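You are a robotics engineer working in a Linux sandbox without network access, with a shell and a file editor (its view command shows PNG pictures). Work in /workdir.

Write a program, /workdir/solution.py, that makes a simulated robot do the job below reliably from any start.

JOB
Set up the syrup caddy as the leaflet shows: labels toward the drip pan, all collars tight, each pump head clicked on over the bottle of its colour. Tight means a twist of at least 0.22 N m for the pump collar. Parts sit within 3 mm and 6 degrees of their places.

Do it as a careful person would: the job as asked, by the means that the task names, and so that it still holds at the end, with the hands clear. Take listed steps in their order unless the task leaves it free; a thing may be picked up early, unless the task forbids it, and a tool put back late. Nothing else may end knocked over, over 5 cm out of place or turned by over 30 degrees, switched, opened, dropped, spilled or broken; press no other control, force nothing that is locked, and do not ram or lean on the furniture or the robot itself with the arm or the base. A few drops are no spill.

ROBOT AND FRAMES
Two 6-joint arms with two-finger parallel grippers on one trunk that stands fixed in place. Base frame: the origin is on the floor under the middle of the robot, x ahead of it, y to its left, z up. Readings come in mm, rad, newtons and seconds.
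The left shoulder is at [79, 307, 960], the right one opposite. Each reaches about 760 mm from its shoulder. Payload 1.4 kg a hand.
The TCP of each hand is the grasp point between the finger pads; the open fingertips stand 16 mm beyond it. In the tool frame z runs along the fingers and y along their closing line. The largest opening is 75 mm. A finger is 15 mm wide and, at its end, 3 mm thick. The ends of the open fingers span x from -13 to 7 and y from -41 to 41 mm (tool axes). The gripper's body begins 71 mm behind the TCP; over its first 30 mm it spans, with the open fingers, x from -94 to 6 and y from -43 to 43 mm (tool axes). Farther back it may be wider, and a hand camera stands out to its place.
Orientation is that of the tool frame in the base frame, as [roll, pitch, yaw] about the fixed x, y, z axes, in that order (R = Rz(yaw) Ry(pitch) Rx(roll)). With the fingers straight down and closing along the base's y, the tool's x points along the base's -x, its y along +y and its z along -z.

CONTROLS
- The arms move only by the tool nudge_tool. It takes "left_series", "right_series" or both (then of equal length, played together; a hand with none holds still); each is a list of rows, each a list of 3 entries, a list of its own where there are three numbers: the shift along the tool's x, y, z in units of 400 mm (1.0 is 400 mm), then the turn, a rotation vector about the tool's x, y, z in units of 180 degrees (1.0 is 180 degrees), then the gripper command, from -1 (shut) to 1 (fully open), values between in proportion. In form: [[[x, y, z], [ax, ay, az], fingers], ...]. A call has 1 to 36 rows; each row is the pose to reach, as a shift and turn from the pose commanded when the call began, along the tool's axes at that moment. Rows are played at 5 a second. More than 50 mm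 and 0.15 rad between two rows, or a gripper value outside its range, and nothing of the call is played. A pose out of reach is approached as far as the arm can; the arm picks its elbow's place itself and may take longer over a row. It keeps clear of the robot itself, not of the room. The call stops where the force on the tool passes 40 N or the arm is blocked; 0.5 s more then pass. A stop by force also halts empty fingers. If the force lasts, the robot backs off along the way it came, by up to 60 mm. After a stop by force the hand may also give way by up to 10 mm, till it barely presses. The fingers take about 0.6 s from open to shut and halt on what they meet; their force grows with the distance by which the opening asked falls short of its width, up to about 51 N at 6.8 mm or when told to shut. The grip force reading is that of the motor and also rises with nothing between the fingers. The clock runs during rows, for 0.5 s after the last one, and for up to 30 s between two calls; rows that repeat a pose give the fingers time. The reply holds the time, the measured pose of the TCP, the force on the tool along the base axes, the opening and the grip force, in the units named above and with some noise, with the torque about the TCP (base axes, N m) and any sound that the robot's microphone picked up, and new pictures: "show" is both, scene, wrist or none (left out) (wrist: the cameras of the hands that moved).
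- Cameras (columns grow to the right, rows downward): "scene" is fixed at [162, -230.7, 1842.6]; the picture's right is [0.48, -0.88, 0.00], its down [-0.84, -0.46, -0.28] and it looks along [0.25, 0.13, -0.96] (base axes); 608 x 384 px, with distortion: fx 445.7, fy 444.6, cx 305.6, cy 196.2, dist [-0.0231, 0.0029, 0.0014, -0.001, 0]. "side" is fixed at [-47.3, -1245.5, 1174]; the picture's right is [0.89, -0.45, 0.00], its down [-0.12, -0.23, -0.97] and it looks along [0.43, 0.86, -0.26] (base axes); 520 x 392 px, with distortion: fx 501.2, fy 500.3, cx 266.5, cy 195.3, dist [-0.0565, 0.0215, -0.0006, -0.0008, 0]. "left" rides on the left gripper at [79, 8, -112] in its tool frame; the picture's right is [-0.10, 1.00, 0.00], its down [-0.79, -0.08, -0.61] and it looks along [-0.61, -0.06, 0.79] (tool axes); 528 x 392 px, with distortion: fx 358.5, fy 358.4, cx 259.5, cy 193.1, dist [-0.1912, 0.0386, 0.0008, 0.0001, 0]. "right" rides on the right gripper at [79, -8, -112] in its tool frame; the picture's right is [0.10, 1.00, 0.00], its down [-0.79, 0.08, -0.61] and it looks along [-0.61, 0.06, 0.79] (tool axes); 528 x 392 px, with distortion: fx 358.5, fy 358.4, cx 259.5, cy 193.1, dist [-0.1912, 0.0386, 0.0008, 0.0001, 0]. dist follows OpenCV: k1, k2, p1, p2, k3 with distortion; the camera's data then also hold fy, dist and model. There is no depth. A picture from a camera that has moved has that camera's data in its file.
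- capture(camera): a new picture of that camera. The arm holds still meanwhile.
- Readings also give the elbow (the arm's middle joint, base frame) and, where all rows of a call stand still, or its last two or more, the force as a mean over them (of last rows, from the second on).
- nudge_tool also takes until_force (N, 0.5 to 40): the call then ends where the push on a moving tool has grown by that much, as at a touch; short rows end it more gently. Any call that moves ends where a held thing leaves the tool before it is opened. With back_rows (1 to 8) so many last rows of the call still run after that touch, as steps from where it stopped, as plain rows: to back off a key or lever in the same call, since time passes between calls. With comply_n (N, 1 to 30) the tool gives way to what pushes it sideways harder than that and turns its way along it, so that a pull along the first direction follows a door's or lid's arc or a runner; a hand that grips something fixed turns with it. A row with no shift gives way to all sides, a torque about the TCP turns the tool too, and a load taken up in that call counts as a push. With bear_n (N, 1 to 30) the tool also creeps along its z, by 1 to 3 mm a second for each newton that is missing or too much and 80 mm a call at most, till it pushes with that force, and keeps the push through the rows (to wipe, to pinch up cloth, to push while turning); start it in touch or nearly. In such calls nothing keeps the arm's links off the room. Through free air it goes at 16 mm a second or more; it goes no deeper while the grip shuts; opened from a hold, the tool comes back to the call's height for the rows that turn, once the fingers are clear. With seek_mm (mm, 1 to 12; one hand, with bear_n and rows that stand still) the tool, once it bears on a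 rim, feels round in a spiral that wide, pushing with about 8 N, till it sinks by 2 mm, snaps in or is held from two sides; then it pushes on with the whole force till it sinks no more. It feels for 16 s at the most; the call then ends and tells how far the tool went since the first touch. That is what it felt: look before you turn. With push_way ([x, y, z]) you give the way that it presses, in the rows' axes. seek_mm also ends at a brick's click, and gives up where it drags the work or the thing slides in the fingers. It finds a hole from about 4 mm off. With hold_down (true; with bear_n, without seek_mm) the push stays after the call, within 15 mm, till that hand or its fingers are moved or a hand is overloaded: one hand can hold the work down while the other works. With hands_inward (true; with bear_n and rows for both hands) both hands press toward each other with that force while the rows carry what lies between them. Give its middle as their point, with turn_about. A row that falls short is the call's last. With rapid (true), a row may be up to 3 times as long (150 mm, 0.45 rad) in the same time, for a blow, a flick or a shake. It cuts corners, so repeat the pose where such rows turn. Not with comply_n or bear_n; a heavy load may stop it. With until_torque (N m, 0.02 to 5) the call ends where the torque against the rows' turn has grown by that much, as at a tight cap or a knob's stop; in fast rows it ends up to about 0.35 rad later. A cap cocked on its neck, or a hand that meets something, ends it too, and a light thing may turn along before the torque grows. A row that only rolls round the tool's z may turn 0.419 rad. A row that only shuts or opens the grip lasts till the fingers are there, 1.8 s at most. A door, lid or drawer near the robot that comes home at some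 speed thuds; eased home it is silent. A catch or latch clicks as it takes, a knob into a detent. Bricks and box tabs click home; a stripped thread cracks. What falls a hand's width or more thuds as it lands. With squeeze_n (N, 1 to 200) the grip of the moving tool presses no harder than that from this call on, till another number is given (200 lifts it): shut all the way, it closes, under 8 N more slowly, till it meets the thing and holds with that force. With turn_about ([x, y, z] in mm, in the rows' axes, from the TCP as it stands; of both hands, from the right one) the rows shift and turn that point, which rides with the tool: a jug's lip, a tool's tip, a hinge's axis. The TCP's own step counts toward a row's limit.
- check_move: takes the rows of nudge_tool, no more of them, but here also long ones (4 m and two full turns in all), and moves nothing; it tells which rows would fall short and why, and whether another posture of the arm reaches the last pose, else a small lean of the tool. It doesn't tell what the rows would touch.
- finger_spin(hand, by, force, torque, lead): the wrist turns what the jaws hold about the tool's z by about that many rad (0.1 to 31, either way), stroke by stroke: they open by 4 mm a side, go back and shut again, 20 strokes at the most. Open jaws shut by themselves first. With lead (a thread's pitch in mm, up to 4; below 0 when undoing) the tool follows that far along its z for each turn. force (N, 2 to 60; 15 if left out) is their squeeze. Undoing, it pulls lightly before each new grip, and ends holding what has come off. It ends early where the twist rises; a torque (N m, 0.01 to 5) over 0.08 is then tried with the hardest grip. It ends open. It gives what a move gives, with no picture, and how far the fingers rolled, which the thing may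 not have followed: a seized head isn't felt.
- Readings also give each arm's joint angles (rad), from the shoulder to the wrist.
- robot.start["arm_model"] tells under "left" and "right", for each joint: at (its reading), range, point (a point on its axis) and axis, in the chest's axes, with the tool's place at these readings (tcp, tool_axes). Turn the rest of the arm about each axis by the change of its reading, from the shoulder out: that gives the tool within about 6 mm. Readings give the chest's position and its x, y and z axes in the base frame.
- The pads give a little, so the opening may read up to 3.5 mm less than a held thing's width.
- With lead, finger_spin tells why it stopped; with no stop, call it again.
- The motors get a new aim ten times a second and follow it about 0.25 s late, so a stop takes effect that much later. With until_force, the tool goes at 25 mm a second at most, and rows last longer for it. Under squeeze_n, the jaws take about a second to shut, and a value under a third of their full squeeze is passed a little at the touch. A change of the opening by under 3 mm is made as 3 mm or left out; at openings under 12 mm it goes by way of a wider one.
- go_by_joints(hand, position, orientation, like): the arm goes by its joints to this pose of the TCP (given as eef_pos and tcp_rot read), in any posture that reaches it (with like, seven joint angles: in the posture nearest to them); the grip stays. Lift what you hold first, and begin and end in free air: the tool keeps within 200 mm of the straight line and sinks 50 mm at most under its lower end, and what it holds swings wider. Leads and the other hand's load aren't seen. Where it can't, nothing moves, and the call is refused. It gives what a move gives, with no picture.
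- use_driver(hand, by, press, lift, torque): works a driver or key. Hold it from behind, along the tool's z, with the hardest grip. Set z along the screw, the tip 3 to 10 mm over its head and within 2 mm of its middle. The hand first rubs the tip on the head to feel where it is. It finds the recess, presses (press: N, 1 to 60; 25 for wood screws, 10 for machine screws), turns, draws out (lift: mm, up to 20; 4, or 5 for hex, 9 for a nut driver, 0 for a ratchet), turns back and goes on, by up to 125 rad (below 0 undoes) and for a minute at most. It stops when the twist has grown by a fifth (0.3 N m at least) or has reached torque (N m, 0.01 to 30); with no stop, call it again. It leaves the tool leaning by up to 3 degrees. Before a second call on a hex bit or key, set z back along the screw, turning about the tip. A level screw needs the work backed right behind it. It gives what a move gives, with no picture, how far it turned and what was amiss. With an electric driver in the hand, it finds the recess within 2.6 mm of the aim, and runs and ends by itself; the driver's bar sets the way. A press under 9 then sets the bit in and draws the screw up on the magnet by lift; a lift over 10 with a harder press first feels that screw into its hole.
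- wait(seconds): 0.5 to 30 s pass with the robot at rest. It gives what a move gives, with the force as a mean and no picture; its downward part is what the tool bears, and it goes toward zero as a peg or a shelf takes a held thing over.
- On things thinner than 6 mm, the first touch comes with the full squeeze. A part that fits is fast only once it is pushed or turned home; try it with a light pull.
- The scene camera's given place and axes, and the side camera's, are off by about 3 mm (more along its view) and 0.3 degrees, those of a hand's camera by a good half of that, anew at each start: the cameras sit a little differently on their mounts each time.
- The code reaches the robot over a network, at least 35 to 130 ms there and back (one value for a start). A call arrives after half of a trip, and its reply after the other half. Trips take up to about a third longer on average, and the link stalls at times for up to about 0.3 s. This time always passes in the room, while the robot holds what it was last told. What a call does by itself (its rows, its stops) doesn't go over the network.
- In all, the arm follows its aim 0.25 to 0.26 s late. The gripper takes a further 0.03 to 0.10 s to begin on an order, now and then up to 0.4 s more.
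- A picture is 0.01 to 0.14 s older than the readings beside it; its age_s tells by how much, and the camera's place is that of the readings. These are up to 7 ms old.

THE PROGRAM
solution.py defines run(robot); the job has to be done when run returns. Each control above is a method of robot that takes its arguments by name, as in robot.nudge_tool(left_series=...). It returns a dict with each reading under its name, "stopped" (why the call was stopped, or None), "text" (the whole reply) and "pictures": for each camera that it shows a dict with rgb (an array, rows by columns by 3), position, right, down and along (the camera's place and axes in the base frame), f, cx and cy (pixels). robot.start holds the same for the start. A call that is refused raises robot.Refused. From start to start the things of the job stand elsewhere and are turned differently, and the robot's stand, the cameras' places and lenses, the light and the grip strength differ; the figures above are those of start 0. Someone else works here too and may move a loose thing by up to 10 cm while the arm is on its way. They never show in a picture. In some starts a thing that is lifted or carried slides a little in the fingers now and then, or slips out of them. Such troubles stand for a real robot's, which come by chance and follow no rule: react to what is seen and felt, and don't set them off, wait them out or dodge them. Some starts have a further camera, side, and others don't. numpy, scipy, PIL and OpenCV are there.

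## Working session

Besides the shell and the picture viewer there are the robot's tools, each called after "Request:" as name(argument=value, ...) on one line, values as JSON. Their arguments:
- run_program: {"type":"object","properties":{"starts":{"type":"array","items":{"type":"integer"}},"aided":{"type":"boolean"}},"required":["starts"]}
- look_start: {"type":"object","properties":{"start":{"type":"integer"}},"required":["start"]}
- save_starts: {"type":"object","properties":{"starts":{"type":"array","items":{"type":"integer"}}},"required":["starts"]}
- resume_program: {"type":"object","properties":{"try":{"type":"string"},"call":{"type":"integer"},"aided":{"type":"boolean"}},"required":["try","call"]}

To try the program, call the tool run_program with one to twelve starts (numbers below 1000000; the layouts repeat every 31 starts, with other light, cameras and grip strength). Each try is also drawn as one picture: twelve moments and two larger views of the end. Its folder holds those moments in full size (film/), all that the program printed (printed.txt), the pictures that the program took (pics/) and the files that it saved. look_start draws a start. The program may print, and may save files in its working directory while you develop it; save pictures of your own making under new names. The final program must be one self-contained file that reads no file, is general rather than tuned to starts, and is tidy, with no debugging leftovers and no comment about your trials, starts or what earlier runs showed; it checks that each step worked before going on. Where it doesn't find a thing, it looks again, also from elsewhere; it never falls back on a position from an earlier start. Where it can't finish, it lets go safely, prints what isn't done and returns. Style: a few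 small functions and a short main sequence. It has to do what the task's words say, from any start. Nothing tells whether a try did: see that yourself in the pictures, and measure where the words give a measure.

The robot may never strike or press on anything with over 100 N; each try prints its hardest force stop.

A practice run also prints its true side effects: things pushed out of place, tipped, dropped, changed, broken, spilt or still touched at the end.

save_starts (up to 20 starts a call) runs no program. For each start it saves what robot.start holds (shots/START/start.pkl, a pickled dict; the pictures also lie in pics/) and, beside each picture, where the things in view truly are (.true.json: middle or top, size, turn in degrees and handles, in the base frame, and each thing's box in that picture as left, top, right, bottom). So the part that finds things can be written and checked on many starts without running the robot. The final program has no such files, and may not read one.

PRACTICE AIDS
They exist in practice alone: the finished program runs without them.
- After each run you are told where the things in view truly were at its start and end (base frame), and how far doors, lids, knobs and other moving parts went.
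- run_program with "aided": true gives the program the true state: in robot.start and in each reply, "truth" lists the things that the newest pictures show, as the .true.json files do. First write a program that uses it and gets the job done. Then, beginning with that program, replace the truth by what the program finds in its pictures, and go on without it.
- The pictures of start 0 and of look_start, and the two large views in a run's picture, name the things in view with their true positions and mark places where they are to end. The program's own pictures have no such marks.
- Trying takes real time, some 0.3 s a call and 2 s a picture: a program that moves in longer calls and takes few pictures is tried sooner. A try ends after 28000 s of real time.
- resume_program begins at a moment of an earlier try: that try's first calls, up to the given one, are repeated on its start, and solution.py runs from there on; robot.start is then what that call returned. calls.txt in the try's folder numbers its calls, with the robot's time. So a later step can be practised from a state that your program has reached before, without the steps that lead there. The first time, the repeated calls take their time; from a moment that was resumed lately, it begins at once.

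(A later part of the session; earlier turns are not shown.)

```bash
cd /workdir && cat src/70_cell.py src/60_plan.py
```

```text
# ---------------------------------------------------------------- the robot at the table

TABLE_TOP = Shape([box(600, 0, TABLE - 100, TABLE, 500, 900)])
BODY = Shape([box(40, 0, 700, 856, 130, 433), box(-20, 0, 800, 2000, 43, 43, 43)]
             + [box(60, y, 800, 1250, 58, 58, 58) for y in (-300, 300)])
LEAFLETS = Shape([box(10, 0, 0, 290, 10, 700), box(-20, 0, 240, 290, 40, 700)])
RACK_HOLES = [flat(x, 0, 12) for x in (-60, 0, 60)]
SLIDE = np.diag(np.square([6, 0.3, 6, 0.01, 0.2, 0.01]))
TABLE_DEPTH, TABLE_WIDTH = 380, 645
LONG = ("caddy", "rack", "pan")  # a close picture shows too little of these to tell where they have gone
FOUND = {"caddy": 0.95, "rack": 0.85, "pan": 0.95, "bottle": 0.75, "pump": 0.95, "collar": 1.15, "head": 0.85}


class Cell:
    """The two arms and what is known of the parts."""

    def __init__(self, robot):
        self.robot, self.belief = robot, Belief()
        self.arms, self.active = [Arm(robot, side, self.belief) for side in SIDES], None
        self.camera = Frame(self.belief, camera_pose(robot.start["pictures"]["scene"]), spread(4, 5, 0.007, 0.007))
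        self.caddy, self.rack, self.pan = (Thing(self.belief, kind) for kind in ("caddy", "rack", "pan"))
        self.bottles, self.heads = ([Thing(self.belief, kind, c) for c in POCKETS] for kind in ("bottle", "head"))
        self.collars, self.pumps = ([Thing(self.belief, kind) for _ in POCKETS] for kind in ("collar", "pump"))
        self.parts = [self.caddy, self.rack, self.pan, *self.bottles, *self.heads, *self.collars, *self.pumps]
        for pump, hole in zip(self.pumps, RACK_HOLES):
            pump.put(hole, spread(1.5, 1, 0.02, 0), self.rack)
        self.low, self.high, self.sides = np.array([150.0, -600.0]), np.array([750.0, 600.0]), None

    @property
    def things(self):
        return [t for t in self.parts if not t.lost]

    def obstacles(self, *without):
        return [(t.shape, t.pose()) for t in self.things if t not in without] + [
            (LEAFLETS, pose(rot([0, 0.25, 0]), (self.high[0], 0, TABLE))), (BODY, np.eye(4)),
            (TABLE_TOP, np.eye(4))]

    def room(self, points, obstacles):
        """How far a cloud of points stays from obstacles and from the table's front and back."""
        gaps = [points[..., 0] - self.low[0] + 8, self.high[0] - points[..., 0] + 10]
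        return np.min(gaps + [shape.distance(carry(inv(T), points)) for shape, T in obstacles], (0, -1))

    def overview(self):
        """A picture of the whole table, with the arms out of the way."""
        self.retire()
        picture = Picture(self.robot.capture(camera="scene")["pictures"]["scene"], self.camera)
        balance(picture, self.things)
        return picture

    def spot(self, picture, thing, forms, near=None):
        """Seeks a part on the table in some forms, near a place or anywhere, and takes it to be where it shows.

        A pan that has fallen may lie on other things, and then looks less like itself.
        """
        low, high = (self.low, self.high) if near is None else np.clip([near - 125, near + 125], self.low, self.high)
        aslant = thing is self.pan and thing.last_place is not None
        others = [t for t in self.things if not t.rests_on(thing) and not aslant]
        standing = [(t.shape, t.pose()) for t in others]
        group = [t for t in self.parts if t.rests_on(thing)]
        found = [v for form in forms for v in find(picture, form, group, around(picture, thing, others), low, high)
                 if v[0] > FOUND[thing.kind] - 0.3 * aslant
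                 and self.room(carry(v[2], SHAPES[form].footprint), standing) > -5 - 40 * aslant]
        _, form, T = max(found, key=lambda v: v[0], default=(0, None, None))
        if form and (thing.lost or form != thing.form or norm(T[:2, 3] - thing.pose()[:2, 3]) > 4):
            thing.put(T, spread(12, 0.3, 0.002, 0.1))
            thing.form, thing.faces = form, np.zeros(4)
            self.belief.update(thing.relative(picture.camera)[1], np.diag([0.16, 0.16, 0, 0, 0, 100]), np.zeros(6))
            thing.agreement = measure(picture, thing, self.things)

    def look(self, arm):
        """Takes a hand picture, measures everything in it and seeks what is no longer in its place."""
        picture = arm.picture()
        for thing in self.things:
            grip = adjoint(inv(thing.local()))
            thing.agreement = measure(picture, thing, self.things, grip @ SLIDE @ grip.T if thing is arm.held else None)
        balance(picture, self.things)
        for thing in self.things:
            if thing.parent is None and thing.kind not in LONG and (thing.agreement or 1) < 0.43:
                self.spot(picture, thing, [thing.form], thing.pose()[:2, 3])
        if self.pan.parent is None and (self.pan.agreement or 0) > 0.45:
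            match_ends(picture, self.pan, self.things, 1)
        for bottle in self.bottles:
            if not bottle.lost and not bottle.toppled and (bottle.agreement or 0) > 0.4:
                read_faces(picture, bottle, self.things)
        return picture

    def travel(self, arm, goal, opening=None):
        if self.active is not arm:
            self.retire()
        self.active = arm
        if opening is not None and abs(opening - arm.opening) > 2:
            arm.fingers(opening)
        arm.glide(route(arm, goal, self.obstacles(arm.held)), 25 if arm.held else 40)

    def park(self, arm):
        aside = pointing((210, 495 * arm.s, 1010), 52 * DEG * arm.s, 0.2)
        arm.glide(route(arm, aside, self.obstacles(arm.held)), 25 if arm.held else 45)

    def retire(self):
        if self.active:
            self.park(self.active)
        self.active = None


def waypoints(s, start, goal):
    """Poses above both ends of a way, above the joints' way between them, and before the shoulder."""
    found = [pointing((330, 230 * s, z), -0.25 * s, 0.3) for z in (960, 1030)]
    for T in (start, goal):
        inward = unit(np.r_[[60, 300 * s] - T[:2, 3], 0])
        steps = [(0, 0), (60, 0), (130, 0), (60, 80), (60, -80)]
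        found += [shifted(T, UP * up + inward * back + np.cross(UP, inward) * aside)
                  for up in (0, 40, 80, 130, 190) for back, aside in steps][1:]
    for q in np.linspace(inverse(s, start), inverse(s, goal), 4):
        found += [forward(s, q - [0, up, 0, 0, 0, 0])[0] for up in (0.15, 0.35)]
    return found


def detour(nodes, penalty):
    """The cheapest way from the first pose to the second by way of others; legs are checked as they come up."""
    places, turns = np.array([T[:3, 3] for T in nodes]), np.array([T[:3, :3].ravel() for T in nodes])
    cost = 3 + np.hypot(norm(places - places[:, None], axis=2) / 12, norm(turns - turns[:, None], axis=2) * 12)
    unchecked = np.ones(cost.shape, bool)
    for _ in range(900):
        total, before = dijkstra(cost, indices=0, return_predecessors=True)
        way = [1]
        while way[0]:
            way.insert(0, before[way[0]])
        legs = [leg for leg in zip(way, way[1:]) if unchecked[leg]]
        if total[1] > 220:
            break
        if not legs:
            return [nodes[k] for k in way[1:]]
        for i, j in legs:
            cost[i, j] += penalty(between(nodes[i], nodes[j], 12, 0.06))
            unchecked[i, j] = False
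    raise Failed("there is no free way for the hand")


def route(arm, goal, obstacles):
    """Poses through which the hand and its load get to the goal with room to spare."""
    start, balls = arm.pose(), hand_balls(arm.opening)
    if arm.held:
        balls = np.vstack([balls, load_balls(arm.held, arm.held.local())])
    ends = clearance(obstacles, [start, goal], balls)
    least = min(0.07, arm.slack(start), arm.slack(goal)) - 0.01

    def penalty(path):
        if min(arm.slack(T) for T in path[::2]) < least:
            return 1e4
        places = np.array([T[:3, 3] for T in path])
        need = np.minimum(22, np.minimum(*[gap - 2 + 0.25 * norm(places - T[:3, 3], axis=1)
                                           for gap, T in zip(ends, (start, goal))]))
        return 15 * max(0, (need - clearance(obstacles, path, balls)).max())

    if penalty(between(start, goal, 12, 0.06)) == 0:
        return [goal]
    return detour([start, goal] + [T for T in waypoints(arm.s, start, goal) if penalty([T]) < 90], penalty)


# ---------------------------------------------------------------- looking round

def viewpoints(cell, target, distance, arms):
    """Poses (cost, arm, pose) from which a hand's camera sees a target just above the fingers."""
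    found, obstacles = [], cell.obstacles()
    for arm in arms:
        ahead = np.arctan2(target[1] - 300 * arm.s, target[0] - 60)
        sight = arm.camera.guess[:3, 3] + distance * np.array([-np.sin(0.35), 0, np.cos(0.35)])
        for aside in np.arange(-120, 121, 20) * DEG:
            for tilt in np.arange(0, 61, 10) * DEG:
                T = pointing(target, ahead + aside, tilt) @ pose(None, -sight)
                cost = strain(arm, [T]) + abs(aside) / 2 + abs(tilt - 0.3) + (arm is not cell.active) / 2
                if cost < np.inf and T[2, 3] > TABLE + 150 and clearance(obstacles, [T], hand_balls(75))[0] > 25:
                    found.append((cost, arm, T))
    return sorted(found, key=lambda v: v[0])


def look_at(cell, target, distance, arms=None):
    views = viewpoints(cell, target, distance, arms or [arm for arm in cell.arms if not arm.held])
    if not views:
        raise Failed("no hand gets a view of the place")
    cell.travel(*views[0][1:], 75)
    return cell.look(views[0][1])


def look_in_seat(cell, thing, parent, T):
    """Looks whether a part that was lost over a seat is in that seat."""
    locate(cell, parent)
    if norm((parent.pose() @ T)[:2, 3] - thing.last_place) < 30:
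        thing.put(T, spread(2, 2, 0.02, 0.1), parent)
        look_at(cell, carry(thing.pose(), thing.shape.middle), 280)
        if thing.agreement is None or thing.missing:
            thing.lose()


def search_table(cell, thing):
    """Seeks a part with the scene camera, then with the hands from place to place; it may have fallen over."""
    fallen = thing.last_place is not None
    forms = [form for form in FORMS[thing.kind] if form != "pump"] if fallen else [thing.kind]
    cell.spot(cell.overview(), thing, forms)
    places = [(cell.low[0] + x, y) for y in np.linspace(cell.low[1] + 60, 420, 6) for x in (100, 280)]
    for place in [thing.last_place] * fallen + places:
        if thing.lost:
            cell.spot(look_at(cell, np.r_[place, TABLE], 340), thing, forms, np.array(place))
    if thing.lost:
        raise Failed(f"the {thing.name} is nowhere to be seen")
    if fallen and thing.kind in ("collar", "head"):
        cell.spot(look_at(cell, thing.pose()[:3, 3], 320), thing, forms, thing.pose()[:2, 3])


def locate(cell, thing):
    """Seeks a part that is lost: in the seats that it was last taken from or to, then on the table."""
    if thing.lost and thing.parent:
        locate(cell, thing.parent)
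    for seat in thing.seats[-2:]:
        if thing.lost:
            look_in_seat(cell, thing, *seat)
    if thing.lost:
        search_table(cell, thing)


def calibrate(cell, arm):
    """Learns the errors of an arm from views of the caddy and of the parts near the arm."""
    loose = np.array([t.pose()[:3, 3] for t in cell.things if t.parent is None and t is not cell.rack])
    nearest = loose[np.argsort(np.abs(loose[:, 1] - 300 * arm.s))[:4]].mean(0)
    for target, distance in ((cell.caddy.pose()[:3, 3], 380), (nearest, 320)):
        views = viewpoints(cell, target, distance, [arm])
        for _, _, T in views[:16:5]:
            cell.travel(arm, T, 75)
            before, picture = (cell.belief.x.copy(), cell.belief.P.copy()), arm.picture()
            for thing in sorted(cell.things, key=lambda t: norm(t.pose()[:3, 3] - target) - t.shape.radius):
                thing.agreement = measure(picture, thing, cell.things)
            if np.median([t.agreement for t in cell.things if t.agreement is not None] or 0) > 0.42:
                balance(picture, cell.things)
                break
            cell.belief.x, cell.belief.P = before


def survey(cell):
    """Finds the parts and the bounds of the table, and calibrates the arms."""
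    for arm in cell.arms:
        cell.park(arm)
    picture = cell.overview()
    cell.low[0] = front_edge(picture)
    cell.high[0] = cell.low[0] + TABLE_DEPTH
    for thing in cell.parts:
        if thing.lost and not thing.parent:
            cell.spot(picture, thing, [thing.kind])
        if thing is cell.rack and not thing.lost:
            cell.low[1] = thing.pose()[1, 3] - 30
    locate(cell, cell.caddy)
    for arm in cell.arms:
        calibrate(cell, arm)
    for thing in cell.parts:
        locate(cell, thing)
    cell.sides = cell.rack.pose()[1, 3] + np.array([10, TABLE_WIDTH])


# ---------------------------------------------------------------- planning

FINGER_CUTS = [(14, -4, 1.75), (2, -16, 3), (-10, -27, 4), (-25, -40, 7),  # z, the back edge's x, half the thickness
               (-42, -60, 10), (-54, -82, 12), (-66, -96, 12)]
FINGER_BALLS = np.array([[x, r, z, r] for z, back, r in FINGER_CUTS
                         for x in np.linspace(back + r, 6 - r, (6 - back) // 17 + 2)]
                        + [[-89, 20, -62, 8], [1, 20, -58, 7]])
HAND_BALLS = np.array([[x, y, -84, 16] for x in (-10, -33, -55, -78) for y in (-32, -11, 11, 32)]
                      + [[x, y, z, 9] for x in (0, -88) for y in (-37, 37) for z in (-77, -96)]
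                      + [[-44, 0, z, 42] for z in (-120, -160, -200, -240)]
                      + [[79, 0, -112, 25], [45, 0, -112, 12], [15, 0, -112, 12]], float)
TIP_HEIGHT = {"pan": 11, "bottle": 68, "pump": 107, "collar": 4.5, "head": 11}
GRIP_WIDTH = {"pan": 40, "bottle": 46, "pump": 14, "collar": 35.5, "head": 27, "caddy": 31}
GRIP_ROOM = {"pan": 16, "bottle": 20, "pump": 18, "collar": 16, "head": 16}
TURNS = {"pan": 2, "bottle": 1, "pump": 24, "collar": 24, "head": 1}
MOST_TILT = {"pan": 36, "bottle": 36, "pump": 51, "collar": 31, "head": 16}
WAY_IN = {"pan": 20, "bottle": 38, "pump": 108, "collar": 48, "head": 22}
DIP = 8 * DEG


def cheapest(options):
    return min(options, key=lambda v: v[0], default=None)


def hand_balls(opening):
    """Balls (x, y, z, radius) that fill the hand, in the tool's frame."""
    finger = FINGER_BALLS + [0, opening / 2, 0, 0]
    return np.vstack([finger, finger * [1, -1, 1, 1], HAND_BALLS])


def load_balls(thing, T):
    """Balls that fill a thing which has the pose T in the tool's frame."""
    balls = []
    for x, y, z0, z1, a, b, _, _ in thing.shape.solids:
        r = min(a, b, (z1 - z0) / 2, 8)
        spans = [np.linspace(m - h + r, m + h - r, int((h - r) / 8 + 1.8)) for m, h in
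                 ((x, a), (y, b), ((z0 + z1) / 2, (z1 - z0) / 2))]
        grid = np.stack(np.meshgrid(*spans), -1).reshape(-1, 3)
        balls.append(np.c_[carry(T, grid), np.full(len(grid), r)])
    return np.vstack(balls)


def clearance(obstacles, poses, balls, most=40.0):
    """For each tool pose, the least gap between the balls and the obstacles (shape, pose)."""
    points = np.stack([carry(T, balls[:, :3]) for T in poses])
    gaps = np.full(points.shape[:2], most)
    radii = np.broadcast_to(balls[:, 3], gaps.shape)
    for shape, T in obstacles:
        local = carry(inv(T), points)
        near = norm(local - shape.middle, axis=-1) < shape.radius + radii + most
        if near.any():
            gaps[near] = np.minimum(gaps[near], shape.distance(local[near]) - radii[near])
    return gaps.min(1)


def by_tip(place, yaw, tilt):
    """The tool pose that has the finger tips at a place."""
    return pointing(place, yaw, tilt) @ pose(None, -TIP)


def backed_off(T, by):
    """The tool pose drawn back and up."""
    return shifted(T, by * unit(0.4 * UP - T[:3, 2]))


def grasps(kind):
    """The tool poses, in a part's frame, in which it can be held."""
    yaws = {"bottle": (0, 90, 180, 270), "head": (90, 270, 60, 120, 240, 300)}.get(kind, (0,))
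    shifts = (0, -20, 20, -40, 40) if kind == "pan" else (0,)
    return [by_tip((x, 0, TIP_HEIGHT[kind]), yaw * DEG, tilt * DEG)
            for tilt in range(0, 55, 5) for yaw in yaws for x in shifts]


def turning_grasps(height, tilts, spins=(0,)):
    """Grasps that reach a little past the axis of a part on its side; they lean either way about the closing line."""
    return [flat(yaw=-spin * DEG) @ by_tip((2, 0, height), np.pi * (tilt < 0), tilt * DEG)
            for tilt in tilts for spin in spins]


TURNING = {"bottle": turning_grasps(64, (40, 50, 60, 70, 90, 110, 125, -40, -50, -60, -70, -90, -110, -125)),
           "pump": turning_grasps(109, (45, 55, 65, 75)) + turning_grasps(82, (100, 120, -50, -65, -85, -105)),
           "collar": turning_grasps(7.75, (48, 70, 90, 115, 142, 165, -38, -65, -90, -110, -132)),
           "head": turning_grasps(6, (-38, -60, -83, -105, -124, -160, 85, 110, 134, 165), (14, 166))}
GRASPS = {kind: grasps(kind) for kind in TIP_HEIGHT} | {form: TURNING[TOPPLED[form][0]] for form in TOPPLED}


def tilt_of(T):
    """How far a tool pose leans from straight down."""
    return np.arccos(min(-T[2, 2], 1))


def awkwardness(place, grasp):
    """A cost for steep leans and for grips off the middle."""
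    return (tilt_of(place @ grasp) - 0.2) ** 2 * 2 + norm(carry(grasp, TIP)[:2]) / 40


def strain(arm, poses):
    """A cost that grows toward the ends of the arm's reach."""
    least = min(arm.slack(T) for T in poses)
    return 0.25 / least if least > 0.1 else np.inf


def stance(arm, thing, grasp, place, rise, obstacles, opening):
    """The cheapest way (cost, pose of the part) to hold a part at a place and draw it up by rise."""
    turns = TURNS[thing.kind]
    places = [place @ flat(yaw=2 * np.pi * k / turns) for k in range(turns)]
    costs = [strain(arm, [P @ grasp, shifted(P @ grasp, UP * rise), backed_off(P @ grasp, 55)]) for P in places]
    best = np.inf, None
    for k in np.argsort(costs):
        if costs[k] >= best[0]:
            break
        T = places[k] @ grasp
        path = [T, shifted(T, UP * rise / 2), backed_off(T, 25), backed_off(T, 55)]
        gap = clearance(obstacles, path, hand_balls(opening)).min()
        if gap > 0.5:
            best = cheapest([best, (costs[k] + thing.caution / (gap + 1), places[k])])
    return best
```

```bash
cd /workdir && cat src/40_find.py src/50_arm.py
```

```text
# ---------------------------------------------------------------- finding parts by colour and silhouette

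def band(v, low, high, soft):
    return np.clip(np.minimum(v - low, high - v) / soft + 0.5, 0, 1)


def ratios(picture):
    """For each pixel the logarithms of red over green, of blue over green, and of green."""
    r, g, b = np.log(blur(picture.data["rgb"].astype(np.float32), 0.6) + 8).transpose(2, 0, 1)
    return np.dstack([r - g, b - g, g])


def balance(picture, things):
    """Takes the bare table, where enough of it shows, as the camera's white card."""
    grid = np.array([[x, y, TABLE] for x in range(345, 590, 8) for y in range(-320, 130, 8)], float)
    back = inv(picture.camera.pose())
    grid = grid[picture.shows(back, grid, around(picture, None, things))]
    if len(grid) > 120:
        v = picture.read(ratios(picture), picture.pixels(carry(back, grid)))
        picture.camera.table = np.median(v[v[:, 2] >= np.median(v[:, 2])], 0)


def paints(picture):
    """For each colour or material, how much each pixel looks like it."""
    red, blue, light = (ratios(picture) - picture.camera.table).astype(np.float32).transpose(2, 0, 1)
    hue, deep = np.arctan2(blue, red) / DEG, np.hypot(red, blue)
    grey = band(deep, -1, 0.26, 0.1) * np.maximum(band(blue - red, 0.075, 9, 0.06), band(light, -9, -0.75, 0.3))
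    return {"red": band(hue, -12, 38, 10) * band(deep, 0.17, 9, 0.15),
            "blue": band(hue, 108, 160, 10) * band(deep, 0.25, 9, 0.12),
            "yellow": band(hue, -88, -46, 10) * band(deep, 0.27, 9, 0.25),
            "caddy": band(hue, -45, 20, 10) * band(deep, 0.1, 0.6, 0.08) * band(light, -9, -0.2, 0.2),
            "rack": band(hue, -72, -38, 10) * band(deep, 0.16, 0.55, 0.1),
            "collar": grey * band(light, -9, -0.1, 0.3),
            "pan": grey * band(blur(light, 2), -9, 0.1, 0.2),
            "pump": grey * band(light, -0.6, 9, 0.3),
            "table": band(deep, -1, 0.1, 0.08) * band(light, -0.85, 9, 0.3)}


YAWS = {"caddy": range(0, 180, 6), "rack": range(0, 180, 6), "pan": range(0, 180, 6), "bottle": range(0, 90, 15),
        "lying bottle": range(0, 180, 8), "lying pump": range(0, 360, 6), "collar": (0,), "upturned collar": (0,)}


def disc(radius):
    return cv2.getStructuringElement(cv2.MORPH_ELLIPSE, (int(radius) * 2 + 1,) * 2)


def silhouette(size, polygons):
    mask = np.zeros(size, np.uint8)
    for points in polygons:
        cv2.fillConvexPoly(mask, cv2.convexHull(np.clip(points * 16, -1e5, 1e5).astype(np.int32)), 1, shift=4)
    return mask


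def evidence(picture, group, others):
    """How much each pixel looks like a group of things and like their surroundings, where nothing else shows."""
    hulls = [carry(T, hull) for shape, T in others for hull in shape.hulls]
    polygons = [picture.pixels(hull) for hull in hulls if hull[:, 2].min() > 10]
    free = picture.clear > cv2.dilate(silhouette(picture.clear.shape, polygons), np.ones((3, 3)))
    paint, table = np.max([picture.paints[t.colour or t.kind] for t in group], 0), picture.paints["table"]
    return np.where(free[..., None], np.dstack([paint, (1 - paint + table) / 2]), [0.3, 0.7]).astype(np.float32)


def match(picture, shown, shape, poses, half, cell):
    """Slides the shape's silhouettes at some poses over the table, by up to half (x, y); gives the best match."""
    eye, middle = picture.camera.pose()[:3, 3], carry(poses[0], shape.middle)
    pad = int((shape.radius + 1.5 * shape.middle[2] + 15) / cell)
    nx, ny = (int(h / cell) + pad for h in half)
    shifts = np.stack(np.meshgrid(np.arange(-nx, nx + 1), np.arange(-ny, ny + 1), [0]), -1)[:, :, 0] * cell
    plan = sample(shown, picture.pixels(carry(inv(picture.camera.pose()), middle + shifts)))
    plan[..., 0] = cv2.morphologyEx(plan[..., 0], cv2.MORPH_CLOSE, disc(8 / cell))
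    scores = []
    for T in poses:
        rays = [carry(T, hull) - eye for hull in shape.hulls]
        shadows = [eye + ray * (middle[2] - eye[2]) / np.minimum(ray[:, 2:], -1) - middle for ray in rays]
        polygons = [shadow[:, :2] / cell + pad for shadow in shadows]
        body = silhouette((2 * pad + 1,) * 2, polygons)
        halo = cv2.dilate(body, disc(9 / cell)) - body
        if shape in (SHAPES["bottle"], SHAPES["lying bottle"]):
            body &= 1 - silhouette(body.shape, polygons[1:])
        scores.append(sum(cv2.matchTemplate(plan[..., k].copy(), (m / max(m.sum(), 1)).astype(np.float32), cv2.TM_CCORR)
                          for k, m in enumerate((body, halo))) - 1)
    k, i, j = np.unravel_index(np.argmax(scores), np.shape(scores))
    return scores[k][i, j], shifted(poses[k], shifts[pad + i, pad + j])


def shows_neck(picture, T):
    """How much the neck's place of a bottle that lies at the pose T looks like white plastic."""
    neck = np.array([[x, y, 22.6] for x in (50, 54, 58) for y in (-7, 0, 7)])
    return picture.paint("pump", inv(picture.camera.pose()) @ T, neck).mean()


def find(picture, form, group, others, low, high):
    """Likely places (score up to 2, form, pose) of a thing and its load on the table between two corners."""
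    shown, shape, back = evidence(picture, group, others), SHAPES[form], inv(picture.camera.pose())

    def turned(place):
        return [flat(*place, TABLE, yaw * DEG) for yaw in YAWS.get(form, range(0, 360, 15))]

    tile = min(20 * (picture.camera.pose()[2, 3] - TABLE) / shape.middle[2], 200)
    xs, ys = (np.linspace(a, b, int((b - a) / tile) * 2 + 3) for a, b in zip(low, high))
    half, rough, found = (xs[1] - xs[0], ys[1] - ys[0]), [], []
    for x in xs[1::2]:
        for y in ys[1::2]:
            corners = np.array([[x + i * half[0], y + j * half[1], TABLE] for i in (-1, 0, 1) for j in (-1, 0, 1)])
            if picture.shows(back, corners + UP * shape.middle[2], ()).any():
                rough.append(match(picture, shown, shape, turned((x, y)), half, 4))
    for score, T in sorted(rough, key=lambda v: -v[0])[:4]:
        score, T = match(picture, shown, shape, turned(T[:2, 3]), (15, 15), 3 if shape.radius > 100 else 1.5)
        for T in (T, T @ quarter(2))[:1 + (form in ("caddy", "lying bottle", "collar on edge"))]:
            fitted = fit(picture, shape, back @ T, np.diag(spread(2.5, 0.2, 0.002, 0.07) ** 2), others)
            if fitted and score > 0.25:
                T = T @ twist(fitted.twist)
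                no_neck = (1 - shows_neck(picture, T)) / 3 if form == "lying bottle" else 0
                found.append((score + fitted.agreement - no_neck, form, flat(*T[:2, 3], TABLE, yaw_of(T))))
    return found


def front_edge(picture):
    """Where the table begins."""
    grid = np.array([[[x, y, TABLE] for y in range(-250, 251, 10)] for x in range(390, 150, -2)], float)
    bare = picture.paint("table", inv(picture.camera.pose()), grid).mean(1)
    return grid[np.argmax(bare < bare.min() + 0.25), 0, 0] - 8


PAN_ENDS = [np.array([[s * x, y, 18.0] for s in (-1, 1) for x in xs for y in range(-14, 15, 4)])
            for xs in ((97, 94, 91), (104, 107, 110))]


def settled(T, obstacles):
    """The pose in which the pan comes to rest on what lies under its pose T on the table."""
    grid = np.array([[[x, y, z] for z in range(45)] for x in range(-100, 101, 5) for y in range(-20, 21, 5)], float)
    solid = np.any([shape.distance(carry(inv(P) @ T, grid)) < 0 for shape, P in obstacles], 0)
    tops = (solid * grid[..., 2]).max(1)
    a, b, height = linprog([0, 0, 1], -grid[:, 1], -tops, bounds=(None, None)).x
    return T @ pose(rot([np.arctan(b), -np.arctan(a), 0]), UP * height)


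def fit_aslant(picture, pan, things):
    """Measures a pan that may lie partly on other things, from the ways in which it could rest about its place."""
    T, back, others = pan.pose(), inv(picture.camera.pose()), around(picture, pan, things)
    obstacles, doubt = [(t.shape, t.pose()) for t in things if t is not pan], spread(5, 3, 0.06, 0.04)
    starts = [T] + [settled(flat(*T[:2, 3], TABLE, yaw_of(T)) @ flat(x, y), obstacles)
                    for x in (-10, 0, 10) for y in range(-14, 15, 7)]
    fits = [(found.agreement, S @ twist(found.twist)) for S in starts
            if (found := fit(picture, pan.shape, back @ S, np.diag(doubt ** 2), others))]
    if fits:
        pan.put(max(fits, key=lambda v: v[0])[1], doubt / 2)
        pan.agreement = measure(picture, pan, things)


def match_ends(picture, pan, things, most):
    """Shifts the pan by up to so many of its like-looking bars, till its ends lie where a near picture shows them."""
    T, others = pan.relative(picture.camera)[0], around(picture, pan, things)

    def contrast(bars):
        P = T @ flat(bars * BAR_PITCH)
        within, beyond = ([picture.paint(name, P, ends) for name in ("pan", "table", "caddy")] for ends in PAN_ENDS)
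        seen = np.all([picture.shows(P, ends, others) for ends in PAN_ENDS], 0)
        return np.mean(seen * ([0.5, -0.5, -0.5] @ np.subtract(within, beyond))) + 0.18 * (bars == 0)

    if norm(T[:3, 3]) < 350:
        pan.guess = pan.guess @ flat(max(range(-most, most + 1), key=contrast) * BAR_PITCH)


# ---------------------------------------------------------------- the bottles' labels

LABEL, BESIDE_LABEL = (np.array([[x, -22.8, z] for x in range(-12, 13, 6) for z in heights], float)
                       for heights in ((50, 54, 78, 82), (36, 40, 94, 98)))
BLANK = -0.2


def facing(T):
    """How squarely a camera sees the front of a bottle that has the pose T in its frame."""
    return unit(carry(T, LABEL.mean(0))) @ T[:3, 1]


def read_faces(picture, bottle, things):
    """Adds up, for each face of a bottle, the evidence that it bears the label; starts afresh if all seem blank."""
    others = around(picture, bottle, things)
    for k in range(4):
        T = inv(picture.camera.pose()) @ bottle.pose() @ quarter(k)
        if facing(T) > 0.25:
            on, beside = (picture.paint(bottle.colour, T, points)[picture.shows(T, points, others)]
                          for points in (LABEL, BESIDE_LABEL))
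            if len(on) > 8 and len(beside) > 3:
                label, blank = (beside.mean() - on.mean() - 0.3) / 0.7, (on.mean() - 0.8) / 0.2
                bottle.faces[k] += facing(T) * (max(label, 0) - max(blank, 0))
    if bottle.faces.max() <= BLANK:
        bottle.faces = np.zeros(4)


def label_candidates(bottle):
    """The faces that may bear the label."""
    return [k for k in range(4) if bottle.faces[k] > max(bottle.faces.max() - 0.4, BLANK)]


# ---------------------------------------------------------------- an arm

TIP = np.array([1.0, 0.0, 16.0])
STIFFNESS = np.array([80, 80, 80, 10, 10, 10]) * 1000.0
FRICTION = np.array([4.5, 13, 9.5, 7, 7.5, 6]) / 1000
BACKLASH = np.array([3.6, 0.8, 0.3, 0.2, 1.3, 1.2]) / 1000
WOBBLE = np.array([1.5, 1.2, 1.2, 2, 2, 2]) / 1000
WEIGHT = {"bottle": 2.2, "pan": 0.8}


class Failed(Exception):
    """A step did not work."""


class Stopped(Failed):
    """The robot stopped a move before its end."""


class Arm:
    """Moves one arm by true poses: the readings are corrected by the estimated errors of its joints."""

    lost = False

    def __init__(self, robot, side, belief):
        self.robot, self.side, self.s, self.belief = robot, side, SIDES[side], belief
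        self.foot = Frame(belief, flat(60, 300 * self.s, 920), spread(3, 3, 0.007, 0.004))
        self.zero = belief.slot([0.012, 0.012, 0.012, 0.05, 0.04, 0.05])
        self.wobble = belief.slot(WOBBLE)
        self.q, self.play, self.bias, self.friction = None, np.zeros(6), np.zeros(6), FRICTION
        self.grip, self.held, self.heard = 1.0, None, ""
        self.note(robot.start)
        self.command = self.reading
        mount = inv(self.reading) @ camera_pose(robot.start["pictures"][side])
        self.camera = Frame(belief, mount, spread(1.5, 3, 0.0025, 0.0025), self)

    def note(self, reply):
        self.opening, self.moment = reply[f"{self.side}_width"], reply[f"{self.side}_moment"]
        self.heard += "".join(line for line in reply.get("text", "").splitlines() if line.startswith("heard"))
        turn = Rotation.from_euler("xyz", reply[f"{self.side}_tcp_rot"]).as_matrix()
        self.reading, self.joints = pose(turn, reply[f"{self.side}_eef_pos"]), reply[f"{self.side}_joint angles"]
        q = inverse(self.s, self.reading)
        if self.q is not None:
            self.play = np.clip(self.play - (q - self.q), -BACKLASH, BACKLASH)
            moved = np.abs(q - self.q).max()
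            self.belief.fade(self.wobble, WOBBLE, np.exp(-moved / 0.3 - 0.15 * min(moved / 0.005, 1)))
        self.q = q

    def error(self, q):
        """What the joints' true angles have over their readings."""
        sag = [0, 0.003 * (0.6 + np.sin(q[1])), 0.005, 0, 0, 0]
        return self.belief.x[self.zero] + self.belief.x[self.wobble] + sag

    def mounting(self):
        return self.foot.pose() @ inv(self.foot.guess)

    def pose(self):
        return self.mounting() @ forward(self.s, self.q + self.play + self.error(self.q))[0]

    def jacobian(self):
        J, screws = self.foot.jacobian(), forward(self.s, self.q + self.error(self.q))[1]
        J[:, self.zero] = J[:, self.wobble] = screws
        return J

    def angles(self, T):
        """The readings that the joints have at a true pose."""
        q = inverse(self.s, inv(self.mounting()) @ T)
        return q - self.error(q)

    def slack(self, T):
        """How far the joints stay from their limits at a true pose."""
        q = self.angles(T)
        return min((q - LOW).min(), (HIGH - q).min())

    def picture(self):
        data = self.robot.capture(camera=self.side)["pictures"][self.side]
        return Picture(data, self.camera, self.opening)

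    def send(self, poses, **options):
        """Plays commanded poses, as the robot reckons them."""
        path = [self.command]
        for T in poses:
            path += between(path[-1], T, 48, 0.145)
        for k in range(1, len(path), 36):
            steps = [untwist(inv(self.command) @ T) for T in path[k:k + 36]]
            rows = [[list(d[:3] / 400), list(d[3:] / np.pi), float(self.grip)] for d in steps]
            reply = self.robot.nudge_tool(**{f"{self.side}_series": rows}, **options)
            self.note(reply)
            self.command = path[k:k + 36][-1]
            if reply["stopped"] or "out of reach" in reply["text"]:
                self.resume()
                raise Stopped(reply["stopped"] or "the pose is out of reach")

    def resume(self):
        """Commands the pose that the arm has reached."""
        self.command = forward(self.s, self.q + self.bias)[0]
        angles = Rotation.from_matrix(self.command[:3, :3]).as_euler("xyz")
        try:
            self.note(self.robot.go_by_joints(hand=self.side, position=list(self.command[:3, 3]),
                                              orientation=list(angles), like=list(self.joints)))
        except self.robot.Refused:
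            self.command = self.reading

    def spring(self, q, force):
        """The joint offsets that make the finger tips bear their load and press with a force (N, base axes)."""
        T, screws = forward(self.s, q + self.error(q))
        force = force + UP * (WEIGHT.get(self.held.kind, 0) if self.held else 0)
        return screws.T @ np.r_[force, np.cross(carry(T, TIP), force)] / STIFFNESS

    def follow(self, path, forces=(0, 0, 0), **options):
        """Goes along true poses, each joint led by its friction; gives the joints' shortfall and last ways."""
        rows, way, last = [], np.zeros(6), self.q + self.play
        for T, force in zip(path, np.broadcast_to(forces, (len(path), 3))):
            q = self.angles(T)
            way, last = np.clip(way + (q - last) / 0.0008, -1, 1), q
            motor = q + BACKLASH * way - self.play * (1 - np.abs(way))
            rows.append(forward(self.s, motor + self.bias + self.friction * way + self.spring(q, force))[0])
        self.send(rows + rows[-1:], **options)
        return motor - self.q, way

    def line(self, stops, step):
        """Poses from here through the stops, slowing down toward the end."""
        path = [self.pose()]
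        for T in stops:
            path += between(path[-1], T, step, min(step / 200, 0.13))
        rest = untwist(inv(path[-1]) @ path[-2])
        if norm(rest[:3]) + 200 * norm(rest[3:]) > 6:
            path[-1:-1] = [path[-1] @ twist(rest * share) for share in (0.4, 0.1)]
        return path[1:]

    def glide(self, stops, step=30.0):
        """Goes through free air, and learns from it how the joints trail their commands."""
        start = self.q
        short, way = self.follow(self.line(stops, step))
        if np.abs(short).max() > 0.1:
            self.resume()
            raise Stopped("the arm fell short")
        gain = 0.4 + 0.5 * min(np.abs(self.q - start).max() / 0.3, 1)
        self.bias = np.clip(self.bias + gain * short * np.abs(way), -0.04, 0.04)
        self.friction = np.clip(self.friction + (0.9 - gain) / 4 * short * way, 0.5 * FRICTION, 1.8 * FRICTION)

    def miss(self, T, point=TIP):
        return carry(T, point) - carry(self.pose(), point)

    def settle(self, T, point=TIP, within=1.0, tries=3):
        """Brings a point of the tool's frame to where it is at the pose T."""
        for _ in range(tries):
            if norm(self.miss(T, point) * [1, 1, 0.5]) < within:
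                break
            self.glide([T], 8)

    def press(self, T, force, rows=4):
        """Builds up a force at the finger tips while they stay at a pose."""
        self.follow([T] * rows, np.outer(np.linspace(0.4, 1, rows), force))

    def bear(self, T, force):
        """Raises the push at a pose to a force; leading the joints by most of it keeps it straight down."""
        ramp = np.minimum(force + np.arange(-7, 5), force)
        self.follow([T] * len(ramp), np.outer(ramp, -0.6 * UP), bear_n=force, push_way=list(-self.command[2, :3]))

    def relax(self):
        """Takes the push off what the hand touches."""
        self.follow([self.pose()])

    def fingers(self, opening, **options):
        self.grip = min(opening / 37.5 - 1, 1)
        self.send([self.command] * 2, **options)
```

```bash
cd /workdir && cat src/30_belief.py; diff -r old/src_047 src | head -120
```

```text
# ---------------------------------------------------------------- what is known, and how well

class Belief:
    """A Kalman filter over slots of six numbers each."""

    def __init__(self, slots=30):
        self.x, self.P = np.zeros(6 * slots), np.zeros((6 * slots, 6 * slots))
        self.free = [slice(6 * k, 6 * k + 6) for k in range(slots)]

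    def slot(self, spread):
        slot = self.free.pop()
        self.fade(slot, spread, 0)
        return slot

    def fade(self, slot, spread, keep):
        """Keeps that share of what is known of a slot; the rest falls back to zero with that spread."""
        self.x[slot] *= keep
        self.P[slot] *= keep
        self.P[:, slot] *= keep
        self.loosen(slot, np.multiply(spread, np.sqrt(1 - keep ** 2)))

    def loosen(self, slot, spread):
        self.P[slot, slot] += np.diag(np.square(spread))

    def update(self, G, info, pull):
        """Takes in a measurement of G x, given by its information matrix and vector."""
        PG = self.P @ G.T
        gain = PG @ inv(np.eye(6) + info @ G @ PG)
        self.x += gain @ pull
        self.P -= gain @ info @ PG.T
        self.P = (self.P + self.P.T) / 2


def spread(place, height, lean, yaw):
    return np.array([place, place, height, lean, lean, yaw])


class Frame:
    """A frame whose pose on its parent (or in the base frame) is estimated."""

    def __init__(self, belief, T, doubt, parent=None):
        self.belief, self.slot, self.guess, self.parent = belief, belief.slot(doubt), T, parent
        self.table = np.array([0.07, -0.17, 5.05])

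    @property
    def lost(self):
        return self.guess is None or bool(self.parent and self.parent.lost)

    def put(self, T, doubt, parent=None):
        self.guess, self.parent = T, parent
        self.belief.fade(self.slot, doubt, 0)

    def local(self):
        return self.guess @ twist(self.belief.x[self.slot])

    def pose(self):
        return self.parent.pose() @ self.local() if self.parent else self.local()

    def jacobian(self):
        J = self.parent.jacobian() if self.parent else np.zeros((6, len(self.belief.x)))
        J[:, self.slot] += adjoint(self.pose())
        return J

    def relative(self, other):
        """The pose in another frame, and how a small twist of it depends on the belief."""
        T = self.pose()
        return inv(other.pose()) @ T, adjoint(inv(T)) @ (self.jacobian() - other.jacobian())


SEEN = {"caddy": 0.42, "rack": 0.38, "pan": 0.38, "bottle": 0.28, "pump": 0.27, "collar": 0.38, "head": 0.42}


class Thing(Frame):
    def __init__(self, belief, kind, colour=None):
        super().__init__(belief, None, np.zeros(6))
        self.kind, self.form, self.colour = kind, kind, colour
        self.name = f"{colour} {kind}" if colour else kind
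        self.last_place = self.agreement = None
        self.seats, self.faces, self.clicked, self.caution = [], np.zeros(4), False, 4

    @property
    def shape(self):
        return SHAPES["squeezed bottle" if self.kind == "bottle" and isinstance(self.parent, Arm) else self.form]

    @property
    def toppled(self):
        return self.form != self.kind

    @property
    def base(self):
        """The part that stands on the table and bears this one."""
        return self.parent.base if isinstance(self.parent, Thing) else self

    @property
    def missing(self):
        """Whether the last picture showed its place without it."""
        return self.agreement is not None and self.agreement < SEEN[self.kind]

    def note_seat(self):
        if isinstance(self.parent, Thing):
            self.seats.append((self.parent, self.local()))

    def lose(self):
        self.note_seat()
        self.last_place = self.pose()[:2, 3]
        self.guess = self.parent = self.agreement = None
        self.form = self.kind

    def rests_on(self, other):
        return self is other or isinstance(self.parent, Thing) and self.parent.rests_on(other)


# ---------------------------------------------------------------- measuring in pictures

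FINGER = np.array([[6.5, 0, 15], [6.5, 3, 15], [-4, 0, 15], [-4, 3, 15], [7, 0, -62], [7, 26, -50], [7, 25, -70],
                   [-52, 0, -34], [-52, 14, -34], [-62, 0, -62]], float)
BODY_AND_NECK = [np.array([[x, y, z] for x in (-5, 5) for y in (-5, 5) for z in heights], float)
                 for heights in ((82, 86, 90), (116, 120, 124))]
Fit = namedtuple("Fit", "twist info pull agreement share")


def sample(image, uv):
    uv = uv.astype(np.float32)
    return cv2.remap(image, uv[..., 0], uv[..., 1], cv2.INTER_LINEAR, borderMode=cv2.BORDER_REPLICATE)


def blur(image, sigma):
    return cv2.GaussianBlur(image, (0, 0), sigma)


def camera_pose(data):
    return pose(Rotation.from_matrix(np.c_[data["right"], data["down"], data["along"]]).as_matrix(), data["position"])


class Picture:
    def __init__(self, data, camera, opening=None):
        """A picture from the camera's frame; a hand's picture has the fingers in it at that opening."""
        self.data, self.camera = data, camera
        self.light = blur((data["rgb"].astype(np.float32) / 255 + 0.01) ** 2.2, 0.7)
        self.gain = 26 / (blur(self.light.mean(2), 4) + 0.006) ** 0.7
        self.clear = np.zeros(self.gain.shape, np.uint8)
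        self.clear[3:-3, 3:-3] = 1
        if opening is not None:
            self.mask_fingers(opening)
        gx, gy = (cv2.Sobel(self.light, -1, k, 1 - k) * self.gain[..., None] / 8 for k in (1, 0))
        xx, xy, yy = (blur((a * b).sum(2), 0.6) for a, b in ((gx, gx), (gx, gy), (gy, gy)))
        self.grain = np.dstack([xx - yy, 2 * xy]) * (self.clear / (xx + yy + 2.5))[..., None]

    @cached_property
    def paints(self):
        return paints(self)

    def mask_fingers(self, opening):
        hand = np.zeros_like(self.clear)
        hand[int(self.data["cy"] + 105):] = 1
        for s in (-1, 1):
            uv = self.pixels(carry(inv(self.camera.local()), (FINGER + [0, opening / 2, 0]) * [1, s, 1]))
            cv2.fillConvexPoly(hand, cv2.convexHull(uv.astype(np.int32)), 1)
        self.clear[cv2.dilate(hand, np.ones((9, 9))) > 0] = 0

    def pixels(self, points):
        """Where points, given in the camera's frame, show."""
        d = self.data
        k1, k2, p1, p2, k3 = d["dist"]
        depth = np.maximum(points[..., 2], 1.0)
        x, y = points[..., 0] / depth, points[..., 1] / depth
        r = np.minimum(x * x + y * y, 1.6)
        g = 1 + r * (k1 + r * (k2 + r * k3))
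        return np.stack([d["f"] * (x * g + 2 * p1 * x * y + p2 * (r + 2 * x * x)) + d["cx"],
                         d["fy"] * (y * g + p1 * (r + 2 * y * y) + 2 * p2 * x * y) + d["cy"]], -1)

    def read(self, image, uv):
        """The nearest pixels' values; outside the picture, those of its border."""
        h, w = self.clear.shape
        return image[np.clip(uv[..., 1] + 0.5, 0, h - 1).astype(int), np.clip(uv[..., 0] + 0.5, 0, w - 1).astype(int)]

    def paint(self, name, T, points):
        """How much points of the frame T look like a colour or material."""
        return self.read(self.paints[name], self.pixels(carry(T, points)))

    def shows(self, T, points, others):
        """Which points of the frame T lie in the picture with nothing else before them."""
        seen = self.read(self.clear, self.pixels(carry(T, points))) > 0
        for shape, place in others:
            back = inv(place)
            seen[seen] = ~shape.hides(carry(back @ T, points[seen]), back[:3, 3])
        return seen

    def trace(self, shape, T, others, gap=2.0):
        """The shape's visible outline at the pose T in the camera's frame, about every gap pixels."""
        every = max(1, int(gap * norm(carry(T, shape.middle)) / self.data["f"] + 0.5))
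        points, ways = shape.outline(inv(T)[:3, 3], every)
        seen = self.shows(T, points, others)
        points, ways = points[seen], ways[seen]
        uv = self.pixels(carry(T, points))
        along = unit(self.pixels(carry(T, points + 0.2 * ways)) - uv)
        flow = np.stack([(self.pixels(carry(T @ twist(d), points)) - uv) / d.sum()
                         for d in np.diag(spread(0.1, 0.1, 1e-3, 1e-3))], -1)
        return uv, along[:, ::-1] * [-1, 1], flow, seen.mean() if len(seen) else 0

    def agreement(self, grain, uv, across):
        """From 0 for clutter toward 1 where the picture's edges run as the outline does."""
        g = self.read(grain, uv)
        return (g[..., 0] @ (across[:, 0] ** 2 - across[:, 1] ** 2) + g[..., 1] @ (2 * across.prod(1))) / len(across)

    def nearest_edges(self, uv, across, reach):
        """For each outline point, the offset of the likeliest edge across it and a weight."""
        s = np.arange(-reach - 1, reach + 1.01, 0.5)
        path = uv[:, None] + across[:, None] * s[:, None]
        along = across[:, None, ::-1] * [-1, 1]
        v = sum(sample(self.light, path + k * along) for k in (-1, 0, 1)) / 3
        g = norm(v[:, 2:] - v[:, :-2], axis=2) * self.read(self.gain, uv)[:, None]
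        a, b, c = g[:, :-2], g[:, 1:-1], g[:, 2:]
        score = ((b >= a) & (b > c) & (b > 1.2)) * np.sqrt(b) * np.exp(-(s[2:-2] / reach) ** 2)
        best = np.arange(len(uv)), score.argmax(1)
        a, b, c = a[best], b[best], c[best]
        return s[2:-2][best[1]] + 0.25 * (a - c) / np.minimum(a - 2 * b + c, -1e-6), (score[best] > 0) * b / (b + 4)


def search(picture, uv, across, flow, prior):
    """The twist, within the prior's doubt, that lays the outline best on the picture's edges."""
    every = 1 + len(uv) // 130
    uv, across, flow = uv[::every], across[::every], flow[::every]
    motion = np.einsum("nai,naj->ij", flow, flow) / len(uv)
    doubt = np.sqrt(np.trace(motion @ prior))
    rng, stiff, best = np.random.default_rng(0), inv(prior), np.zeros((1, 6))
    for size, count, sigma, keep in ((1e3, int(min(300 + 30 * doubt ** 2, 12000)), min(doubt / 2, 2.5), 30),
                                     (2.0, 1500, 1.2, 8), (0.8, 400, 0.5, 1)):
        root = np.linalg.cholesky(inv(stiff / 1.7 + motion / size ** 2))
        tries = np.vstack([best, best[rng.integers(len(best), size=count)] + rng.normal(size=(count, 6)) @ root.T])
        moved = uv + (tries @ flow.reshape(-1, 6).T).reshape(len(tries), -1, 2)
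        score = picture.agreement(blur(picture.grain, max(sigma, 0.5)), moved, across)
        best = tries[np.argsort(0.004 * ((tries @ stiff) * tries).sum(1) - score)[:keep]]
    return best[0]


def fit(picture, shape, T, prior, others=()):
    """Fits a shape to the picture's edges near the pose T (camera's frame)."""
    uv, across, flow, _ = picture.trace(shape, T, others)
    if len(uv) < 14:
        return None
    x, stiff = search(picture, uv, across, flow, prior), inv(prior)
    for reach in (3, 2, 1.5):
        uv, across, flow, share = picture.trace(shape, T @ twist(x), others)
        if len(uv) < 14:
            return None
        offset, weight = picture.nearest_edges(uv, across, reach)
        H = np.einsum("na,nai->ni", across, flow)
        offset = offset + H @ x
        for _ in range(5):
            w = weight / (1 + ((offset - H @ x) * 3 / reach) ** 2) ** 2 / (0.5 + len(uv) / 300)
            info, pull = H.T @ (H * w[:, None]), H.T @ (w * offset)
            x = np.linalg.solve(info + stiff, pull)
    return Fit(x, info, pull, picture.agreement(picture.grain, uv, across), share)


def around(picture, thing, things):
    """The shapes of the other things, with their poses in the camera's frame."""
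    back = inv(picture.camera.pose())
    return [(t.shape, back @ t.pose()) for t in things if t is not thing]


def merit(picture, thing, T, found):
    """How good a fit near the pose T is; a bottle's colour also has to end at its shoulder."""
    if found and thing.kind == "bottle":
        body, neck = (picture.paint(thing.colour, T @ twist(found.twist), points) for points in BODY_AND_NECK)
        return found.agreement + 0.3 * np.mean(body - neck)
    return found.agreement if found else 0


def measure(picture, thing, things, slide=None):
    """Corrects the belief by what the picture shows of a thing. Gives the agreement, None if out of view.

    slide is a further doubt about a held thing; it is taken on only if it gives a clearly better fit.
    A bottle may slide far, so it is sought lower down too.
    """
    belief, others = thing.belief, around(picture, thing, things)
    T, G = thing.relative(picture.camera)
    sight = np.r_[0.007 * (inv(T)[:3, 3] - thing.shape.middle), 0, 0, 0]
    floor = np.diag(spread(0.15, 0.15, 0.002, 0.002) ** 2) + np.outer(sight, sight)
    prior = G @ belief.P @ G.T + floor
    found = fit(picture, thing.shape, T, prior, others)
    if found is None or found.share < (0.1 if thing.kind == "caddy" else 0.3):
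        return None
    if slide is not None:
        sinkings = [flat(z=-depth) for depth in ((0, 12, 24) if thing.kind == "bottle" else (0,))]
        fits = [(fit(picture, thing.shape, T @ S, prior + slide, others), S) for S in sinkings]
        best, wide, sinking = max(((merit(picture, thing, T @ S, f), f, S) for f, S in fits), key=lambda v: v[0])
        if best > merit(picture, thing, T, found) + 0.1 and wide and wide.agreement > 0.35:
            belief.P[thing.slot, thing.slot] += slide
            thing.guess, found = thing.guess @ sinking, wide
    if found.agreement > SEEN[thing.kind]:
        soften = inv(np.eye(6) + found.info @ floor)
        belief.update(G, soften @ found.info, soften @ found.pull)
    return found.agreement


diff -r old/src_047/10_geometry.py src/10_geometry.py
13a14
> from scipy.optimize import linprog
diff -r old/src_047/40_find.py src/40_find.py
128a129,150
> def settled(T, obstacles):
>     """The pose in which the pan comes to rest on what lies under its pose T on the table."""
>     grid = np.array([[[x, y, z] for z in range(45)] for x in range(-100, 101, 5) for y in range(-20, 21, 5)], float)
>     solid = np.any([shape.distance(carry(inv(P) @ T, grid)) < 0 for shape, P in obstacles], 0)
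>     tops = (solid * grid[..., 2]).max(1)
>     a, b, height = linprog([0, 0, 1], -grid[:, 1], -tops, bounds=(None, None)).x
>     return T @ pose(rot([np.arctan(b), -np.arctan(a), 0]), UP * height)
> 
> 
> def fit_aslant(picture, pan, things):
>     """Measures a pan that may lie partly on other things, from the ways in which it could rest about its place."""
>     T, back, others = pan.pose(), inv(picture.camera.pose()), around(picture, pan, things)
>     obstacles, doubt = [(t.shape, t.pose()) for t in things if t is not pan], spread(5, 3, 0.06, 0.04)
>     starts = [T] + [settled(flat(*T[:2, 3], TABLE, yaw_of(T)) @ flat(x, y), obstacles)
>                     for x in (-10, 0, 10) for y in range(-14, 15, 7)]
>     fits = [(found.agreement, S @ twist(found.twist)) for S in starts
>             if (found := fit(picture, pan.shape, back @ S, np.diag(doubt ** 2), others))]
>     if fits:
>         pan.put(max(fits, key=lambda v: v[0])[1], doubt / 2)
>         pan.agreement = measure(picture, pan, things)
> 
> 
diff -r old/src_047/70_cell.py src/70_cell.py
51c51,54
<         """Seeks a part on the table in some forms, near a place or anywhere, and takes it to be where it shows."""
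---
>         """Seeks a part on the table in some forms, near a place or anywhere, and takes it to be where it shows.
> 
>         A pan that has fallen may lie on other things, and then looks less like itself.
>         """
53c56,57
<         others = [t for t in self.things if not t.rests_on(thing)]
---
>         aslant = thing is self.pan and thing.last_place is not None
>         others = [t for t in self.things if not t.rests_on(thing) and not aslant]
57c61,62
<                  if v[0] > FOUND[thing.kind] and self.room(carry(v[2], SHAPES[form].footprint), standing) > -5]
---
>                  if v[0] > FOUND[thing.kind] - 0.3 * aslant
>                  and self.room(carry(v[2], SHAPES[form].footprint), standing) > -5 - 40 * aslant]
diff -r old/src_047/80_steps.py src/80_steps.py
316c316
<     """Measures the pan afresh, from so far that its ends show; off the caddy it may lean on something."""
---
>     """Measures the pan afresh, from so far that its ends show."""
319a320,321
>     if not pan.parent:
>         fit_aslant(picture, pan, cell.things)
diff -r old/src_047/90_main.py src/90_main.py
5d4
<         bring_near(cell)
7a7
>         bring_near(cell)
```

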